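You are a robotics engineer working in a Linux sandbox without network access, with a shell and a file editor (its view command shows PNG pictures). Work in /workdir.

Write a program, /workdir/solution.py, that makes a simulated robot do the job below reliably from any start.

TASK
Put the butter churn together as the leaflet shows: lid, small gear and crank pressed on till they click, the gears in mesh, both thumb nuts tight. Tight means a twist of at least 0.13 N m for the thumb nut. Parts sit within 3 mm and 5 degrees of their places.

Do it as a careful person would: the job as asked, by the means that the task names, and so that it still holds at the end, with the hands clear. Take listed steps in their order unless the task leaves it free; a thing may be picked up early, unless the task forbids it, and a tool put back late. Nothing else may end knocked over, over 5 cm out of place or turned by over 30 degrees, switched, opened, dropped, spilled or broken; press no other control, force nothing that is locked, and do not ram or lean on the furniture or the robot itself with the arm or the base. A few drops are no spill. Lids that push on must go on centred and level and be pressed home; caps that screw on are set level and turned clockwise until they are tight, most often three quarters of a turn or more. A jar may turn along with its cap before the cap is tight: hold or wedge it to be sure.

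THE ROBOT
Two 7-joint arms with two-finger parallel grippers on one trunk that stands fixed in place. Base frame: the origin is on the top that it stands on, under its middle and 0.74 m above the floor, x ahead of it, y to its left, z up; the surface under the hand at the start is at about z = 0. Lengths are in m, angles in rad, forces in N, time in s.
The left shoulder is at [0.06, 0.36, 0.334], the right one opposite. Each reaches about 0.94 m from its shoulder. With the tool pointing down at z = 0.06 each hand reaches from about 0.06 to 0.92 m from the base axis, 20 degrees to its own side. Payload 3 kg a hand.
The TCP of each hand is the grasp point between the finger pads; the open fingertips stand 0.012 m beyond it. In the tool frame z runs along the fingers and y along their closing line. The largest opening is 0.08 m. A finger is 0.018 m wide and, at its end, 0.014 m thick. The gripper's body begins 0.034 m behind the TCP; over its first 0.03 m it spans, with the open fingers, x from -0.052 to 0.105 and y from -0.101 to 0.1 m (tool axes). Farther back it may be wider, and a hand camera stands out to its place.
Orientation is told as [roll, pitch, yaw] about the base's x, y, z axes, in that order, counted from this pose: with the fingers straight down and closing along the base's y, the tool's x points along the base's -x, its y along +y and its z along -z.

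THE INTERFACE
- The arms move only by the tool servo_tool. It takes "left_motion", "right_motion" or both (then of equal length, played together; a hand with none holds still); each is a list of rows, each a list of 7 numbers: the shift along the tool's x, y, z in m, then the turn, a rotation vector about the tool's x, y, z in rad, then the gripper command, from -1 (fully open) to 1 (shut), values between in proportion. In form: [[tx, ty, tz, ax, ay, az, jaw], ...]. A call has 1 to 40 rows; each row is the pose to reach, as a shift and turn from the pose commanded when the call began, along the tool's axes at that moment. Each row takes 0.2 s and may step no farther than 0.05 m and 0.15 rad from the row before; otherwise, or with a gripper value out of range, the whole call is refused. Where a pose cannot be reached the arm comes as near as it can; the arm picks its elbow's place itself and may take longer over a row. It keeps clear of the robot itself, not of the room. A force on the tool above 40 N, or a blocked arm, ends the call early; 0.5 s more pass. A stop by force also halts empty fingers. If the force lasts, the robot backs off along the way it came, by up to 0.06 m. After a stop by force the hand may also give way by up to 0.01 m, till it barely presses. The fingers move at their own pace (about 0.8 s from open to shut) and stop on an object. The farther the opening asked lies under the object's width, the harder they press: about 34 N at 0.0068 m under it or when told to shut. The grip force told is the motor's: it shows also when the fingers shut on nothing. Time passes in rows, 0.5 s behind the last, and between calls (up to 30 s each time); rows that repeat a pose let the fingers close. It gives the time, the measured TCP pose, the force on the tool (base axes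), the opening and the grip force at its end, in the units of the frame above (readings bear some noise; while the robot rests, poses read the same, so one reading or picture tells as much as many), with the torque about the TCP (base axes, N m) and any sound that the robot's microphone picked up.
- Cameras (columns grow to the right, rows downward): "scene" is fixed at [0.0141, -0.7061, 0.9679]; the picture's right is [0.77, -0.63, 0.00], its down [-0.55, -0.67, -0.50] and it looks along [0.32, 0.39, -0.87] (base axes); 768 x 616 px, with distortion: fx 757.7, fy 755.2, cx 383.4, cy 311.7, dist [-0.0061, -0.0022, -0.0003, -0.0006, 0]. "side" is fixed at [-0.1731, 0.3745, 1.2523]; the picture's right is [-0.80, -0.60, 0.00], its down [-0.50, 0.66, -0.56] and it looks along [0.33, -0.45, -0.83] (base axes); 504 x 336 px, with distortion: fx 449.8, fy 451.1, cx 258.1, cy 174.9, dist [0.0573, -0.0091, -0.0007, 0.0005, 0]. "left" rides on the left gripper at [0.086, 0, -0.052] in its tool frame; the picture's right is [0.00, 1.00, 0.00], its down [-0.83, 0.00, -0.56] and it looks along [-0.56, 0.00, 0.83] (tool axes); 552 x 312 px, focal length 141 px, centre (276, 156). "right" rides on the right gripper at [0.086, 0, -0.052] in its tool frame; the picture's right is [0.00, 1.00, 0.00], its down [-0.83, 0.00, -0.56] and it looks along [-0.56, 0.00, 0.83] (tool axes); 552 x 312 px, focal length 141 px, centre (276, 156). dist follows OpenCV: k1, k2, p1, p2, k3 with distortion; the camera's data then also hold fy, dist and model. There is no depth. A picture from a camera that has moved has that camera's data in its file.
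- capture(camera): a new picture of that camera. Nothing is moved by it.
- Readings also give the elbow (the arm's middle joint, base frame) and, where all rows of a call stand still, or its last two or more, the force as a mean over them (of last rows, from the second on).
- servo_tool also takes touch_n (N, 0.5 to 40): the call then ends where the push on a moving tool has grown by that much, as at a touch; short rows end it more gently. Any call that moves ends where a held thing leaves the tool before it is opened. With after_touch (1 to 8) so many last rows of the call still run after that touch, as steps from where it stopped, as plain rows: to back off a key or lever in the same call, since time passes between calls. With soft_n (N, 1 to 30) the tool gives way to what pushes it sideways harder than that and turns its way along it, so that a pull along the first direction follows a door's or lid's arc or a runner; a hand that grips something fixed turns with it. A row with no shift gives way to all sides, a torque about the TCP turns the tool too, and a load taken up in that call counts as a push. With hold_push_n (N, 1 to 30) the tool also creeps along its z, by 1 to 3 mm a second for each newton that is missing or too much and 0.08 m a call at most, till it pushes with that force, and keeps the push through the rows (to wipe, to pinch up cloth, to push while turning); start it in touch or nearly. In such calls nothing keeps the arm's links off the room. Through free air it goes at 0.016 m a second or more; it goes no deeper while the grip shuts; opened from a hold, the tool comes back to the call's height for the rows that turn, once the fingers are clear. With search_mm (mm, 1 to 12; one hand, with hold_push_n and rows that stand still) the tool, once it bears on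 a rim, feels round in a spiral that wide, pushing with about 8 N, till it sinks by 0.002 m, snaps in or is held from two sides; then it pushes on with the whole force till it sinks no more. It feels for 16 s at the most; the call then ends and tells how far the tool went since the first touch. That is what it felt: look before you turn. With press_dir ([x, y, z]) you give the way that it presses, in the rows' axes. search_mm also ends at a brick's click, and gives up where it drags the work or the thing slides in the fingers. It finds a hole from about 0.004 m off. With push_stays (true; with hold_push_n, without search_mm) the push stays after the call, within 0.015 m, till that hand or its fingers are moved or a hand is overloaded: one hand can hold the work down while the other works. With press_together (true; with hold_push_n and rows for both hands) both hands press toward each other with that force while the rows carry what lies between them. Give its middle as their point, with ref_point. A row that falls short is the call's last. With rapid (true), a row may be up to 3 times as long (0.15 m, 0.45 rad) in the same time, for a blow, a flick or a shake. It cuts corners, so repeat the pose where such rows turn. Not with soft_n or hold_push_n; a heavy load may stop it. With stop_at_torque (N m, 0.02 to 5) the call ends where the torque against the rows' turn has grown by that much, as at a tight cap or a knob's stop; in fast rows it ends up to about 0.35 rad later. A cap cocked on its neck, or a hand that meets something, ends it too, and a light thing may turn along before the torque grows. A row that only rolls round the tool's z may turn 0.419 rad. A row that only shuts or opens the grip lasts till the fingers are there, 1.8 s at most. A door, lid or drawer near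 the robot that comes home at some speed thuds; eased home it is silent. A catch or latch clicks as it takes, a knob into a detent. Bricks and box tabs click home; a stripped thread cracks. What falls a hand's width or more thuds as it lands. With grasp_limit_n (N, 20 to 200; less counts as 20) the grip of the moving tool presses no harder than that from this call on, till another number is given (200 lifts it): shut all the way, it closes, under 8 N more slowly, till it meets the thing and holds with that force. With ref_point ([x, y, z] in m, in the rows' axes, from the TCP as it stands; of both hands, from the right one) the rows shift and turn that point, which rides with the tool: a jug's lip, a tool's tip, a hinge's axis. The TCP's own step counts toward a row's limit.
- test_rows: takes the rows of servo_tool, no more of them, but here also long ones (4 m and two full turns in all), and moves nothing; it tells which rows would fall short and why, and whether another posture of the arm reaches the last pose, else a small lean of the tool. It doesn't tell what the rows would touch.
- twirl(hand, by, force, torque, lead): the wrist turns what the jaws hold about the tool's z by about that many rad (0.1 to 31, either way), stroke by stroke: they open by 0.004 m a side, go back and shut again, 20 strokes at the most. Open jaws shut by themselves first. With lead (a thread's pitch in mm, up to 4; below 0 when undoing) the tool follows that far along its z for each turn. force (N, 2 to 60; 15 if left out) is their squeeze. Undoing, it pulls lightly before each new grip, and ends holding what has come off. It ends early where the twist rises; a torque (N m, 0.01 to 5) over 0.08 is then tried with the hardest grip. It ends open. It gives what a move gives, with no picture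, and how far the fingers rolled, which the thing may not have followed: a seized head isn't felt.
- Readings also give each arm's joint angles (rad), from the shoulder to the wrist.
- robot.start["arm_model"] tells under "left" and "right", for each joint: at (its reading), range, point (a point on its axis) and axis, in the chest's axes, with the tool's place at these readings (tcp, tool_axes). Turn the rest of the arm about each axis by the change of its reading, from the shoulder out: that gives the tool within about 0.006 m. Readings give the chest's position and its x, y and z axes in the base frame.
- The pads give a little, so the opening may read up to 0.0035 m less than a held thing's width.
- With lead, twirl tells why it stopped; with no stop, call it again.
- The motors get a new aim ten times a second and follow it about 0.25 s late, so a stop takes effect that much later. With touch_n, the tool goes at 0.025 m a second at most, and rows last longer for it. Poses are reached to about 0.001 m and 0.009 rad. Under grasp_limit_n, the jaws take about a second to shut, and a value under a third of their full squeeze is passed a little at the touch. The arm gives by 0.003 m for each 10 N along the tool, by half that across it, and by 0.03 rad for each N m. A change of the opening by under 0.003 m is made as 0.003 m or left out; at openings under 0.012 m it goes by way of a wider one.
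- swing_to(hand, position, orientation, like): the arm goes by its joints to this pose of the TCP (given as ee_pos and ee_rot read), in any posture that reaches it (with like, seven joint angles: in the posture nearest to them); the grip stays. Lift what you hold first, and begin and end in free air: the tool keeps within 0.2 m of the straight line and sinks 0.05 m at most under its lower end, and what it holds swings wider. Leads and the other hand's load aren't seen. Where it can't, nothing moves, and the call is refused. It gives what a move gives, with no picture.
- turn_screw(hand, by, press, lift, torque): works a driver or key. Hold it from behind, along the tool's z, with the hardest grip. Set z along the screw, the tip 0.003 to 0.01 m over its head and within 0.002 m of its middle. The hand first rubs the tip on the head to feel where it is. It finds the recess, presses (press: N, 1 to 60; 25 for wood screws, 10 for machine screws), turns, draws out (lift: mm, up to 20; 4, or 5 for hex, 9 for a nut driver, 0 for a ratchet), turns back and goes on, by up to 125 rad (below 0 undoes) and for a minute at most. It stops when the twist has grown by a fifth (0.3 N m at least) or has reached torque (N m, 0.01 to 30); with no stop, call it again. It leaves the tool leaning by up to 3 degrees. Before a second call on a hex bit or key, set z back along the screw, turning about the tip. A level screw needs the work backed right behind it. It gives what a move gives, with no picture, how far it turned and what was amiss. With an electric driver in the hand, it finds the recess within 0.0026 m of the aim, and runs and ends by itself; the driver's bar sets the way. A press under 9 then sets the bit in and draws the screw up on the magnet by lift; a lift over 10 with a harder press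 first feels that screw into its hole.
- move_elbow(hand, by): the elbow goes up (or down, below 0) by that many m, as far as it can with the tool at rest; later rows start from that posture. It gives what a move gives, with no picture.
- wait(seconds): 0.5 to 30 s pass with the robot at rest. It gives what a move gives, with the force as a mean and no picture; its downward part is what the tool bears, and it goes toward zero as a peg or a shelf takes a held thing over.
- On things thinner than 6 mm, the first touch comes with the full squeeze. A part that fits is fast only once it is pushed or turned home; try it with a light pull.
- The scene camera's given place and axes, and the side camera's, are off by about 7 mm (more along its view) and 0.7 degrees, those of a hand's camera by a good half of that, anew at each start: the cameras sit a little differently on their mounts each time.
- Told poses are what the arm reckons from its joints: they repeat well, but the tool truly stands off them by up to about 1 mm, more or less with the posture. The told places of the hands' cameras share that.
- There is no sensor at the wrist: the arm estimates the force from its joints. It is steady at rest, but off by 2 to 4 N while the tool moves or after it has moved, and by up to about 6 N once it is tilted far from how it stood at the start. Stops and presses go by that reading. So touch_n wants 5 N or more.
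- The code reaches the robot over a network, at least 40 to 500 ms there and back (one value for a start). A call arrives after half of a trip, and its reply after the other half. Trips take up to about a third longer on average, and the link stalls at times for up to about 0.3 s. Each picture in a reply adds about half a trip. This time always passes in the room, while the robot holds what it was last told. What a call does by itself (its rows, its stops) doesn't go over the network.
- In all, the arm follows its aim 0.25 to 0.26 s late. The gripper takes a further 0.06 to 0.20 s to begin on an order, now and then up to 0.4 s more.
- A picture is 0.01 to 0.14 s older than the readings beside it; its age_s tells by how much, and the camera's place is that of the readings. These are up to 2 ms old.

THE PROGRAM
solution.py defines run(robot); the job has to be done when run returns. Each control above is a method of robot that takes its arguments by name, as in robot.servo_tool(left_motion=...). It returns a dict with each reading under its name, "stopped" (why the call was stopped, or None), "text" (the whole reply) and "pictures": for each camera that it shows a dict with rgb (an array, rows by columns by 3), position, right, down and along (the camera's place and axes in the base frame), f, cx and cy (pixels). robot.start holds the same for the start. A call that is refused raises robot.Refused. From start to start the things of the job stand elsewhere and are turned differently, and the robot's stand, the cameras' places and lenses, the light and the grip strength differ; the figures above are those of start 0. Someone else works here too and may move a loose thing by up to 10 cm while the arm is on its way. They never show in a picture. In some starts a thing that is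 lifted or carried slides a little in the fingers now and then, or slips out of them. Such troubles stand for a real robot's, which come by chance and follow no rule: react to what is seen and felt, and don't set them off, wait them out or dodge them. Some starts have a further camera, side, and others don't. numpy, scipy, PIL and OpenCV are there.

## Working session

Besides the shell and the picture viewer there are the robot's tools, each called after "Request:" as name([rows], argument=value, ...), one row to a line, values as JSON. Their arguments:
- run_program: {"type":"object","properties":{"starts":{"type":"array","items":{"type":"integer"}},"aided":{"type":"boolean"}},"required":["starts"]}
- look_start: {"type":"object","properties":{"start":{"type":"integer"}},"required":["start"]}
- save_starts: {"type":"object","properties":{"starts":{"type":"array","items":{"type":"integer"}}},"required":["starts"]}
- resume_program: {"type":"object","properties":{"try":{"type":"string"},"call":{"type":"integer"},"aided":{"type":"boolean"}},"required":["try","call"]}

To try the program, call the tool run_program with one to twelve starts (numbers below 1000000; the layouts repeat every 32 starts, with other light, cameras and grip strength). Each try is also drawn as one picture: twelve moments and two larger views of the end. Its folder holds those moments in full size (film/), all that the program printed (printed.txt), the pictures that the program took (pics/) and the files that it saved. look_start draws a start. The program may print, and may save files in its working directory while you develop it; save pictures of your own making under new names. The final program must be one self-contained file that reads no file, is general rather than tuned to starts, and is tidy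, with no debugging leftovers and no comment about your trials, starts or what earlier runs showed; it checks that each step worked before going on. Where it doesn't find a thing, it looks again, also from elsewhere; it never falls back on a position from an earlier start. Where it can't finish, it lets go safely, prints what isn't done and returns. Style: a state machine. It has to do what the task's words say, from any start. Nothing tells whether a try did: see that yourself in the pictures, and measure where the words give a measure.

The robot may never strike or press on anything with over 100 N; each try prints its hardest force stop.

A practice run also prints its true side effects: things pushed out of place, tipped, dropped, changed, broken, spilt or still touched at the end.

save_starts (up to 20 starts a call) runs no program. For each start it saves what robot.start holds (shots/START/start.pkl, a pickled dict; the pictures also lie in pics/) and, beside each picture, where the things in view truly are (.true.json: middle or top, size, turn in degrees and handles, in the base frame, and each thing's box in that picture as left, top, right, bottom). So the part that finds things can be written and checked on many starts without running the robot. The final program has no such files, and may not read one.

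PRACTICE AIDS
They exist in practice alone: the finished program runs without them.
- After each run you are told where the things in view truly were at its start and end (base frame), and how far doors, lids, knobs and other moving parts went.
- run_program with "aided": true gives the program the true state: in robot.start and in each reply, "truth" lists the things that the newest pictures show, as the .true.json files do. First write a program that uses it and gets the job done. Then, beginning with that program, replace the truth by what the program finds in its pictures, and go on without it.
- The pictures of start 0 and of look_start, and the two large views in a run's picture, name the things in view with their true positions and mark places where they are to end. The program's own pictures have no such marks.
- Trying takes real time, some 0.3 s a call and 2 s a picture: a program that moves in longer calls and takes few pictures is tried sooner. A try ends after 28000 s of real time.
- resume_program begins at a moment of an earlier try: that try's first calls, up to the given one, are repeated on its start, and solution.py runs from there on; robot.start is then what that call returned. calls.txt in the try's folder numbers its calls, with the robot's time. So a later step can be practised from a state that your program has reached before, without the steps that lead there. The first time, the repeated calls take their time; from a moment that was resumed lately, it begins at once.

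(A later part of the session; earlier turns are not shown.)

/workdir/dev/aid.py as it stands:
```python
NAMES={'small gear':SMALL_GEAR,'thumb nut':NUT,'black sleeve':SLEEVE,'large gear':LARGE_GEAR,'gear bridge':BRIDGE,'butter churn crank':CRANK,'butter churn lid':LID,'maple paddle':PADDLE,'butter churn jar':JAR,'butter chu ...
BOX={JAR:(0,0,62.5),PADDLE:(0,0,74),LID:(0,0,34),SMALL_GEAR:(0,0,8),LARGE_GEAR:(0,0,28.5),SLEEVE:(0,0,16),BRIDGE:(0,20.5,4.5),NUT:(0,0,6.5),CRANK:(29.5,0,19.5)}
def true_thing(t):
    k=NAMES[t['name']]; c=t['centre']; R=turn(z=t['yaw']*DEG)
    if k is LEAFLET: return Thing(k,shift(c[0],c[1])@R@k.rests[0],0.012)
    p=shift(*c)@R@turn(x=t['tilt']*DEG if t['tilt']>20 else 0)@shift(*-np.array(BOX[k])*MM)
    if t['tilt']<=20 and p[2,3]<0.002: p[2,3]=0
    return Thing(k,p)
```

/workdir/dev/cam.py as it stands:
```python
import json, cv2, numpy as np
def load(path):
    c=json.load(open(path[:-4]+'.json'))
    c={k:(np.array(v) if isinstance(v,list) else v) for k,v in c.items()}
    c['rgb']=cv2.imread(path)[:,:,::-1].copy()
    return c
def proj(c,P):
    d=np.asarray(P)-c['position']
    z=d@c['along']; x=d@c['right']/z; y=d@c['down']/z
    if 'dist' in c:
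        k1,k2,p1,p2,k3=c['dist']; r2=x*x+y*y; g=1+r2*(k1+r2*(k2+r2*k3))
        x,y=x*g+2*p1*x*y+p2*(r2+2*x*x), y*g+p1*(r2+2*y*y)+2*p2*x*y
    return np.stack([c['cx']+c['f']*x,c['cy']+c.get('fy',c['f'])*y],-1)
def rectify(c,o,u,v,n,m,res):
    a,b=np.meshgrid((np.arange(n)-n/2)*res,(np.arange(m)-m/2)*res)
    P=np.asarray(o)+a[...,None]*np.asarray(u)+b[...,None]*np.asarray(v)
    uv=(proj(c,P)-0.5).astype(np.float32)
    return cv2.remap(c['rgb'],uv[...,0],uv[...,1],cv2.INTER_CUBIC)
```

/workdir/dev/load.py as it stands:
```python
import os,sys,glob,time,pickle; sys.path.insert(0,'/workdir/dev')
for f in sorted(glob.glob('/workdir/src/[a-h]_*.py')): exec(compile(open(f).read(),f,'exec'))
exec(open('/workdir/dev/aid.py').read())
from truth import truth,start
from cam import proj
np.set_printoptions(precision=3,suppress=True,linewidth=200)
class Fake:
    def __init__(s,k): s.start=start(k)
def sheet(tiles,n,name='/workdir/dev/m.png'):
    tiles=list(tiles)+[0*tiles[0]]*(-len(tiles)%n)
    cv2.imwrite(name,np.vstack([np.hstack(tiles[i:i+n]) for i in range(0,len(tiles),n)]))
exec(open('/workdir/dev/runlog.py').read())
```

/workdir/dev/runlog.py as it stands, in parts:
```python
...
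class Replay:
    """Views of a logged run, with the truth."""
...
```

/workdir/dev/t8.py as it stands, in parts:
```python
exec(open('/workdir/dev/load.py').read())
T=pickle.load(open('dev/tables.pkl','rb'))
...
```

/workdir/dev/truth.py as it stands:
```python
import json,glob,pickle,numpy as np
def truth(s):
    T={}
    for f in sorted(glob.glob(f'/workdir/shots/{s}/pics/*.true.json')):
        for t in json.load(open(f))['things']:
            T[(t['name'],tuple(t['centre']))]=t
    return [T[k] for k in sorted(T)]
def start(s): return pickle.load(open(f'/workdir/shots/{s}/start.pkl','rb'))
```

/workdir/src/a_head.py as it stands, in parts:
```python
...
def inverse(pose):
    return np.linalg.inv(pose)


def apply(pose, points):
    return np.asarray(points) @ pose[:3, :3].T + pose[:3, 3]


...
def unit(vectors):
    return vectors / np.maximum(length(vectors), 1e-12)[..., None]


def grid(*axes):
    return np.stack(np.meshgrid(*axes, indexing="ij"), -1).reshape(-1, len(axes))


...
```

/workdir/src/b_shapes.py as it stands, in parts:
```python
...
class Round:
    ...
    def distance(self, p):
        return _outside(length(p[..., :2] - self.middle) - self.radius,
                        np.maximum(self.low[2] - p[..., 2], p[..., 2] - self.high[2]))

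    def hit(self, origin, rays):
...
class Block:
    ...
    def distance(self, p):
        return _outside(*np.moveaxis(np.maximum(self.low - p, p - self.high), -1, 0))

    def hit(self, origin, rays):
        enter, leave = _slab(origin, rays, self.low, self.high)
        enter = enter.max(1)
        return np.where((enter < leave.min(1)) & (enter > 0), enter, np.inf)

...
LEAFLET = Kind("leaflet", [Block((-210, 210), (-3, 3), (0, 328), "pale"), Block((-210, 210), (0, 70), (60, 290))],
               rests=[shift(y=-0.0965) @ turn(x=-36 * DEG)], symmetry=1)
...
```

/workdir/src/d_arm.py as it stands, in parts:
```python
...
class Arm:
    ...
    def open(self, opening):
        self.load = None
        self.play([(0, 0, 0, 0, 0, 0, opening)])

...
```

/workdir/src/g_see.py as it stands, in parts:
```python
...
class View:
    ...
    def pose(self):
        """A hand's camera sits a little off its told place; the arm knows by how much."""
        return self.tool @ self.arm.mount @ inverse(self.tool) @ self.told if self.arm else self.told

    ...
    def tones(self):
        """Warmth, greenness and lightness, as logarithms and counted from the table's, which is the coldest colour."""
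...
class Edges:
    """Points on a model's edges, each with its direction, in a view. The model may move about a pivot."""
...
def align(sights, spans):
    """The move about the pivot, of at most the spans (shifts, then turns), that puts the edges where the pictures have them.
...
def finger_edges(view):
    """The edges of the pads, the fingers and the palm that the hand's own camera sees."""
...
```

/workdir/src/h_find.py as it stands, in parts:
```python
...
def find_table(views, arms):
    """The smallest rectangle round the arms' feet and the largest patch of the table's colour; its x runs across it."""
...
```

Request:
run_program(starts=[32,34,41,45,47,53,57,58], aided=true)

```text
start 32: the program ran to its end; ended at 41 s after 25 calls; force stops 0; side effects: none; picture: runs/019_start32/film.png
truly, at the start (base frame, m): butter churn jar middle [0.231, -0.254, 0.063], turned 158.0 degrees; maple paddle middle [0.492, -0.096, 0.074], turned 70.0 degrees; large gear middle [0.193, 0.073, 0.029], turned 67.0 degrees; gear bridge middle [0.324, -0.418, 0.005], turned -81.0 degrees; black sleeve middle [0.442, -0.193, 0.016], turned 138.0 degrees; black sleeve middle [0.367, 0.088, 0.016], turned 110.0 degrees; butter churn lid middle [0.479, -0.311, 0.034], turned -101.0 degrees; small gear middle [0.272, 0.155, 0.008], turned 104.0 degrees; thumb nut middle [0.529, -0.48, 0.007], turned 94.0 degrees; thumb nut middle [0.539, -0.596, 0.007], turned 161.0 degrees; butter churn crank middle [0.226, -0.581, 0.012], turned 96.0 degrees; butter churn leaflet middle [0.686, -0.265, 0.133], turned -89.0 degrees
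truly, at the end (base frame, m): butter churn jar middle [0.231, -0.254, 0.063], turned 158.0 degrees; maple paddle middle [0.492, -0.096, 0.074], turned 70.0 degrees; large gear middle [0.193, 0.073, 0.029], turned 67.0 degrees; gear bridge middle [0.324, -0.418, 0.005], turned -81.0 degrees; black sleeve middle [0.442, -0.193, 0.016], turned 138.0 degrees; black sleeve middle [0.367, 0.088, 0.016], turned 110.0 degrees; butter churn lid middle [0.479, -0.311, 0.034], turned -101.0 degrees; small gear middle [0.272, 0.155, 0.008], turned 104.0 degrees; thumb nut middle [0.529, -0.48, 0.007], turned 94.0 degrees; thumb nut middle [0.539, -0.596, 0.007], turned 161.0 degrees; butter churn crank middle [0.226, -0.581, 0.012], turned 96.0 degrees
right 7 left 9 [calls 25 sim 41 real 74 cpu 6]

start 34: the program ran to its end; ended at 56 s after 30 calls; force stops 0; side effects: none; picture: runs/019_start34/film.png
truly, at the start (base frame, m): butter churn jar middle [0.407, -0.254, 0.063], turned -91.0 degrees; maple paddle middle [0.473, -0.063, 0.074], turned -100.0 degrees; large gear middle [0.49, 0.085, 0.029], turned -143.0 degrees; gear bridge middle [0.231, -0.346, 0.005], turned -51.0 degrees; black sleeve middle [0.269, -0.03, 0.016], turned -109.0 degrees; black sleeve middle [0.271, 0.017, 0.016], turned -50.0 degrees; butter churn lid middle [0.218, -0.168, 0.034], turned 79.0 degrees; small gear middle [0.345, -0.106, 0.008], turned 160.0 degrees; thumb nut middle [0.333, -0.528, 0.007], turned -142.0 degrees; thumb nut middle [0.606, -0.459, 0.007], turned 58.0 degrees; butter churn crank middle [0.409, -0.423, 0.012], turned -116.0 degrees; butter churn leaflet middle [0.677, -0.182, 0.133], turned -90.0 degrees
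truly, at the end (base frame, m): butter churn jar middle [0.407, -0.254, 0.063], turned -91.0 degrees; maple paddle middle [0.473, -0.063, 0.074], turned -100.0 degrees; large gear middle [0.49, 0.085, 0.029], turned -143.0 degrees; gear bridge middle [0.231, -0.346, 0.005], turned -51.0 degrees; black sleeve middle [0.269, -0.03, 0.016], turned -109.0 degrees; black sleeve middle [0.271, 0.017, 0.016], turned -50.0 degrees; butter churn lid middle [0.218, -0.168, 0.034], turned 79.0 degrees; small gear middle [0.345, -0.106, 0.008], turned 160.0 degrees; thumb nut middle [0.333, -0.528, 0.007], turned -142.0 degrees; thumb nut middle [0.606, -0.459, 0.007], turned 58.0 degrees; butter churn crank middle [0.409, -0.423, 0.012], turned -116.0 degrees
right 8 left 10 [calls 30 sim 56 real 94 cpu 7]

start 41: the program ran to its end; ended at 45 s after 25 calls; force stops 0; side effects: none; picture: runs/019_start41/film.png
truly, at the start (base frame, m): butter churn jar middle [0.426, -0.183, 0.063], turned 172.0 degrees; maple paddle middle [0.494, -0.01, 0.074], turned -91.0 degrees; large gear middle [0.318, 0.014, 0.029], turned -174.0 degrees; gear bridge middle [0.321, -0.36, 0.005], turned -90.0 degrees; black sleeve middle [0.356, -0.052, 0.016], turned 45.0 degrees; black sleeve middle [0.282, -0.116, 0.016], turned 131.0 degrees; butter churn lid middle [0.339, -0.601, 0.034], turned 4.0 degrees; small gear middle [0.288, -0.247, 0.008], turned -101.0 degrees; thumb nut middle [0.525, -0.608, 0.007], turned -50.0 degrees; thumb nut middle [0.181, -0.366, 0.007], turned -128.0 degrees; butter churn crank middle [0.395, -0.389, 0.012], turned -89.0 degrees; butter churn leaflet middle [0.663, -0.216, 0.133], turned -89.0 degrees
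truly, at the end (base frame, m): butter churn jar middle [0.426, -0.183, 0.063], turned 172.0 degrees; maple paddle middle [0.494, -0.01, 0.074], turned -91.0 degrees; large gear middle [0.318, 0.014, 0.029], turned -174.0 degrees; gear bridge middle [0.321, -0.36, 0.005], turned -90.0 degrees; black sleeve middle [0.356, -0.052, 0.016], turned 45.0 degrees; black sleeve middle [0.282, -0.116, 0.016], turned 131.0 degrees; butter churn lid middle [0.339, -0.601, 0.034], turned 4.0 degrees; small gear middle [0.288, -0.247, 0.008], turned -101.0 degrees; thumb nut middle [0.525, -0.608, 0.007], turned -50.0 degrees; thumb nut middle [0.181, -0.366, 0.007], turned -128.0 degrees; butter churn crank middle [0.395, -0.389, 0.012], turned -89.0 degrees
right 7 left 9 [calls 25 sim 45 real 75 cpu 7]

start 45: the program ran to its end; ended at 38 s after 20 calls; force stops 0; side effects: none; picture: runs/019_start45/film.png
truly, at the start (base frame, m): butter churn jar middle [0.279, -0.194, 0.063], turned -134.0 degrees; maple paddle middle [0.472, -0.155, 0.074], turned -134.0 degrees; large gear middle [0.123, 0.1, 0.029], turned 139.0 degrees; gear bridge middle [0.494, -0.375, 0.005], turned -43.0 degrees; black sleeve middle [0.128, -0.014, 0.016], turned 88.0 degrees; black sleeve middle [0.364, -0.143, 0.016], turned -51.0 degrees; butter churn lid middle [0.602, -0.283, 0.034], turned 122.0 degrees; small gear middle [0.253, -0.059, 0.008], turned 38.0 degrees; thumb nut middle [0.25, -0.311, 0.007], turned -165.0 degrees; thumb nut middle [0.645, -0.421, 0.007], turned -89.0 degrees; butter churn crank middle [0.74, -0.346, 0.012], turned -21.0 degrees; butter churn leaflet middle [0.575, 0.039, 0.133], turned -45.0 degrees
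truly, at the end (base frame, m): butter churn jar middle [0.279, -0.194, 0.063], turned -134.0 degrees; maple paddle middle [0.472, -0.155, 0.074], turned -134.0 degrees; large gear middle [0.123, 0.1, 0.029], turned 139.0 degrees; gear bridge middle [0.494, -0.375, 0.005], turned -43.0 degrees; black sleeve middle [0.128, -0.014, 0.016], turned 88.0 degrees; black sleeve middle [0.364, -0.143, 0.016], turned -51.0 degrees; butter churn lid middle [0.602, -0.283, 0.034], turned 122.0 degrees; small gear middle [0.253, -0.059, 0.008], turned 38.0 degrees; thumb nut middle [0.25, -0.311, 0.007], turned -165.0 degrees; thumb nut middle [0.645, -0.421, 0.007], turned -89.0 degrees; butter churn crank middle [0.74, -0.346, 0.012], turned -21.0 degrees; butter churn leaflet middle [0.575, 0.039, 0.133], turned -45.0 degrees
right 7 left 8 [calls 20 sim 38 real 67 cpu 5]

start 47: the program ran to its end; ended at 57 s after 37 calls; force stops 0; side effects: none; picture: runs/019_start47/film.png
truly, at the start (base frame, m): butter churn jar middle [0.183, 0.018, 0.063], turned -21.0 degrees; maple paddle middle [0.466, 0.157, 0.074], turned -75.0 degrees; large gear middle [0.342, 0.076, 0.029], turned 83.0 degrees; gear bridge middle [0.358, -0.309, 0.005], turned -106.0 degrees; black sleeve middle [0.474, -0.174, 0.016], turned -113.0 degrees; black sleeve middle [0.506, -0.04, 0.016], turned -118.0 degrees; butter churn lid middle [0.34, -0.125, 0.034], turned 92.0 degrees; small gear middle [0.228, 0.215, 0.008], turned 100.0 degrees; thumb nut middle [0.227, -0.352, 0.007], turned -61.0 degrees; thumb nut middle [0.384, -0.453, 0.007], turned -64.0 degrees; butter churn crank middle [0.267, -0.467, 0.012], turned -104.0 degrees; butter churn leaflet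 middle [0.642, -0.149, 0.133], turned -90.0 degrees
truly, at the end (base frame, m): butter churn jar middle [0.183, 0.018, 0.063], turned -21.0 degrees; maple paddle middle [0.466, 0.157, 0.074], turned -75.0 degrees; large gear middle [0.342, 0.076, 0.029], turned 83.0 degrees; gear bridge middle [0.358, -0.309, 0.005], turned -106.0 degrees; black sleeve middle [0.474, -0.174, 0.016], turned -113.0 degrees; black sleeve middle [0.506, -0.04, 0.016], turned -118.0 degrees; butter churn lid middle [0.34, -0.125, 0.034], turned 92.0 degrees; small gear middle [0.228, 0.215, 0.008], turned 100.0 degrees; thumb nut middle [0.227, -0.352, 0.007], turned -61.0 degrees; thumb nut middle [0.384, -0.453, 0.007], turned -64.0 degrees; butter churn crank middle [0.267, -0.467, 0.012], turned -104.0 degrees
right 7 left 11 [calls 37 sim 56 real 98 cpu 8]

start 53: the program ran to its end; ended at 46 s after 26 calls; force stops 0; side effects: none; picture: runs/019_start53/film.png
truly, at the start (base frame, m): butter churn jar middle [0.249, -0.204, 0.063], turned 41.0 degrees; maple paddle middle [0.208, 0.084, 0.074], turned 35.0 degrees; large gear middle [0.104, 0.164, 0.029], turned -51.0 degrees; gear bridge middle [0.4, -0.28, 0.005], turned -65.0 degrees; black sleeve middle [0.107, -0.163, 0.016], turned 66.0 degrees; butter churn lid middle [0.341, -0.074, 0.034], turned 137.0 degrees; small gear middle [0.173, -0.02, 0.008], turned -148.0 degrees; thumb nut middle [0.295, -0.327, 0.007], turned -143.0 degrees; thumb nut middle [0.523, -0.32, 0.007], turned 37.0 degrees; butter churn crank middle [0.381, -0.432, 0.012], turned -93.0 degrees; butter churn leaflet middle [0.549, 0.067, 0.133], turned -42.0 degrees
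truly, at the end (base frame, m): butter churn jar middle [0.249, -0.204, 0.063], turned 41.0 degrees; maple paddle middle [0.208, 0.084, 0.074], turned 35.0 degrees; large gear middle [0.104, 0.164, 0.029], turned -51.0 degrees; gear bridge middle [0.4, -0.28, 0.005], turned -65.0 degrees; black sleeve middle [0.107, -0.163, 0.016], turned 66.0 degrees; black sleeve middle [0.088, -0.025, 0.016], turned 156.0 degrees; butter churn lid middle [0.341, -0.074, 0.034], turned 137.0 degrees; small gear middle [0.173, -0.02, 0.008], turned -148.0 degrees; thumb nut middle [0.295, -0.327, 0.007], turned -143.0 degrees; thumb nut middle [0.523, -0.32, 0.007], turned 37.0 degrees; butter churn crank middle [0.381, -0.432, 0.012], turned -93.0 degrees; butter churn leaflet middle [0.549, 0.067, 0.133], turned -42.0 degrees
right 6 left 10 [calls 26 sim 46 real 79 cpu 7]

start 57: the program ran to its end; ended at 52 s after 25 calls; force stops 0; side effects: none; picture: runs/019_start57/film.png
truly, at the start (base frame, m): butter churn jar middle [0.16, -0.172, 0.063], turned -30.0 degrees; maple paddle middle [0.41, -0.061, 0.074], turned 144.0 degrees; large gear middle [0.271, 0.049, 0.029], turned 115.0 degrees; gear bridge middle [0.316, -0.32, 0.005], turned -108.0 degrees; black sleeve middle [0.51, -0.205, 0.016], turned 62.0 degrees; black sleeve middle [0.534, 0.067, 0.016], turned -179.0 degrees; butter churn lid middle [0.471, -0.447, 0.034], turned -29.0 degrees; small gear middle [0.405, -0.227, 0.008], turned -135.0 degrees; thumb nut middle [0.252, -0.491, 0.007], turned 62.0 degrees; thumb nut middle [0.207, -0.482, 0.007], turned -87.0 degrees; butter churn crank middle [0.598, -0.6, 0.012], turned 7.0 degrees; butter churn leaflet middle [0.683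, -0.229, 0.133], turned -90.0 degrees
truly, at the end (base frame, m): butter churn jar middle [0.16, -0.172, 0.063], turned -30.0 degrees; maple paddle middle [0.41, -0.061, 0.074], turned 144.0 degrees; large gear middle [0.271, 0.049, 0.029], turned 115.0 degrees; gear bridge middle [0.316, -0.32, 0.005], turned -108.0 degrees; black sleeve middle [0.51, -0.205, 0.016], turned 62.0 degrees; black sleeve middle [0.534, 0.067, 0.016], turned -179.0 degrees; butter churn lid middle [0.471, -0.447, 0.034], turned -29.0 degrees; small gear middle [0.405, -0.227, 0.008], turned -135.0 degrees; thumb nut middle [0.252, -0.491, 0.007], turned 62.0 degrees; thumb nut middle [0.207, -0.482, 0.007], turned -87.0 degrees; butter churn crank middle [0.598, -0.6, 0.012], turned 7.0 degrees
right 8 left 10 [calls 25 sim 51 real 79 cpu 7]

start 58: the program ran to its end; ended at 36 s after 23 calls; force stops 0; side effects: none; picture: runs/019_start58/film.png
truly, at the start (base frame, m): butter churn jar middle [0.161, -0.215, 0.063], turned 157.0 degrees; maple paddle middle [0.442, -0.173, 0.074], turned 56.0 degrees; large gear middle [0.096, 0.036, 0.029], turned 20.0 degrees; gear bridge middle [0.448, -0.34, 0.005], turned -52.0 degrees; black sleeve middle [0.064, -0.109, 0.016], turned 43.0 degrees; black sleeve middle [0.235, 0.102, 0.016], turned 151.0 degrees; butter churn lid middle [0.641, -0.516, 0.034], turned 130.0 degrees; small gear middle [0.282, 0.001, 0.008], turned 1.0 degrees; thumb nut middle [0.294, -0.319, 0.007], turned 179.0 degrees; thumb nut middle [0.537, -0.293, 0.007], turned -83.0 degrees; butter churn crank middle [0.747, -0.357, 0.012], turned -164.0 degrees; butter churn leaflet middle [0.651, -0.037, 0.133], turned -44.0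 degrees
truly, at the end (base frame, m): butter churn jar middle [0.161, -0.215, 0.063], turned 157.0 degrees; maple paddle middle [0.442, -0.173, 0.074], turned 56.0 degrees; large gear middle [0.096, 0.036, 0.029], turned 20.0 degrees; gear bridge middle [0.448, -0.34, 0.005], turned -52.0 degrees; black sleeve middle [0.064, -0.109, 0.016], turned 43.0 degrees; black sleeve middle [0.235, 0.102, 0.016], turned 151.0 degrees; butter churn lid middle [0.641, -0.516, 0.034], turned 130.0 degrees; small gear middle [0.282, 0.001, 0.008], turned 1.0 degrees; thumb nut middle [0.294, -0.319, 0.007], turned 179.0 degrees; thumb nut middle [0.537, -0.293, 0.007], turned -83.0 degrees; butter churn crank middle [0.747, -0.357, 0.012], turned -164.0 degrees; butter churn leaflet middle [0.651, -0.037, 0.133], turned -44.0 degrees
right 7 left 8 [calls 23 sim 36 real 62 cpu 6]
```

```bash
cd /workdir && export OMP_NUM_THREADS=1 && cat > dev/tones.py <<'E'
exec(open('/workdir/dev/load.py').read())
def labels(v,things):
    px=grid(np.arange(312)+.5,np.arange(552)+.5)[:,::-1]; rays=unit(np.c_[(px-v.centre)/v.focal,np.ones(len(px))]@v.pose[:3,:3].T); o=v.pose[:3,3]
    best=np.full(len(px),np.inf); lab=np.zeros(len(px),int); names=['table']
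    for th in things:
        oo=apply(inverse(th.pose),o); rr=rays@th.pose[:3,:3]; m=np.isfinite(th.kind.bounds.hit(oo,rr)); idx=np.flatnonzero(m)
        for s in th.kind.solids:
            if s.colour is None and th.kind is not LEAFLET: continue
            d=s.hit(oo,rr[idx]); k=d<best[idx]; n=f'{th.kind.name}/{s.colour}'
            if n not in names: names.append(n)
            best[idx[k]]=d[k]; lab[idx[k]]=names.index(n)
    return lab.reshape(312,552),names,rays,best
D={}
for path in sorted(glob.glob('runs/01[89]_*')):
    R=Replay(path); things=[true_thing(t) for t in R.T.values()]; table=find_table(R.eyes.first+R.views,R.arms)
    for a in R.arms:
        v=next(x for x in R.eyes.first if x.arm is a); d,q=align([Edges(v,finger_edges(v),v.tool)],[0.011]*3+[0]*3); a.mount=inverse(d)@a.mount
    for v in R.views:
        lab,names,rays,best=labels(v,things); free=cv2.resize(v.free,(552,312))>0.99; o=v.pose[:3,3]
        t=-o[2]/np.minimum(rays[:,2],-1e-3); on=(table.kind.distance(table.pose,o+rays*t[:,None]+(0,0,-.01))<=0)&(t<0.7)
        for k,n in enumerate(names):
            m=cv2.erode(np.uint8((lab==k)&free&((on if k==0 else best<0.7).reshape(312,552))),np.ones((3,3)))>0
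            if m.sum()>3: D.setdefault(n,[]).append((path[-2:],v.tones[m][np.random.permutation(m.sum())[:300]],v.rgb[m].mean(0)))
pickle.dump(D,open('dev/tones.pkl','wb'))
for n,L in sorted(D.items()):
    X=np.vstack([l[1] for l in L]); print(f'{n:18s}',len(L),*[np.percentile(X[:,c],[3,15,50,85,97]).round(2) for c in range(3)])
E
python dev/tones.py && cat > dev/t11.py <<'E'
exec(open('/workdir/dev/load.py').read())
tiles=[]
for path in sorted(glob.glob('runs/01[89]_*')):
    R=Replay(path,3); tiles.append(R.views[-1 if len(tiles)%2 else 0].rgb[...,::-1])
sheet(tiles,3)
E
python dev/t11.py
```

```text
bridge/green       121 [0.05 0.19 0.3  0.83 1.25] [0.01 0.08 0.14 0.21 0.27] [-1.47 -1.07 -0.66 -0.33 -0.01]
crank/steel        91 [-0.05  0.1   0.25  0.34  0.43] [-0.04 -0.03 -0.02 -0.01  0.01] [-0.78 -0.43  0.04  0.37  0.52]
crank/wood         97 [0.38 0.57 0.71 0.84 0.97] [-0.    0.03  0.05  0.07  0.09] [-0.49 -0.08  0.18  0.34  0.45]
jar/glass          137 [-0.05 -0.01  0.06  0.14  0.32] [0.01 0.02 0.04 0.07 0.08] [-0.46 -0.28 -0.09  0.07  0.21]
large gear/red     94 [0.44 1.09 1.65 1.9  2.1 ] [-0.81 -0.67 -0.57 -0.44 -0.19] [-1.68 -1.4  -1.03 -0.73 -0.38]
large gear/steel   88 [0.05 0.16 0.31 0.51 1.  ] [-0.43 -0.16 -0.03 -0.01  0.  ] [-1.   -0.64 -0.22  0.19  0.42]
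leaflet/None       35 [0.4  0.45 0.53 0.67 1.07] [-0.    0.01  0.07  0.11  0.14] [-1.5  -1.11 -0.51 -0.13  0.09]
leaflet/pale       130 [0.25 0.28 0.34 0.43 0.62] [-0.04 -0.03 -0.02 -0.01  0.06] [-0.6   0.01  0.35  0.49  0.6 ]
lid/brass          96 [0.48 0.9  1.39 1.73 2.04] [0.   0.09 0.24 0.33 0.43] [-1.58 -0.89 -0.45 -0.02  0.42]
lid/pale           111 [0.2  0.3  0.42 0.5  0.56] [-0.03 -0.02 -0.    0.01  0.02] [-0.21 -0.04  0.16  0.34  0.59]
lid/steel          50 [0.13 0.23 0.33 0.44 0.68] [-0.03 -0.03 -0.02 -0.    0.04] [-0.56 -0.13  0.17  0.43  0.56]
paddle/steel       79 [-0.04  0.02  0.18  0.38  0.67] [-0.04 -0.03 -0.01  0.    0.03] [-0.75 -0.56 -0.31  0.07  0.44]
paddle/wood        110 [0.37 0.7  0.91 1.05 1.25] [-0.01  0.03  0.05  0.07  0.12] [-1.08 -0.62 -0.23  0.09  0.29]
sleeve/black       127 [-0.22 -0.07  0.08  0.33  0.46] [-0.08 -0.05 -0.02  0.01  0.04] [-2.5  -2.25 -1.68 -0.9  -0.31]
small gear/brass   97 [0.31 0.72 1.29 1.77 2.11] [-0.04  0.01  0.16  0.29  0.42] [-1.63 -1.19 -0.62 -0.15  0.37]
table              169 [-0.07 -0.03 -0.    0.04  0.09] [-0.02 -0.01 -0.    0.01  0.03] [-0.51 -0.24  0.01  0.18  0.31]
thumb nut/brass    113 [0.14 0.56 1.19 1.59 1.9 ] [-0.01  0.06  0.22  0.33  0.44] [-1.37 -0.87 -0.37  0.1   0.47]
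```

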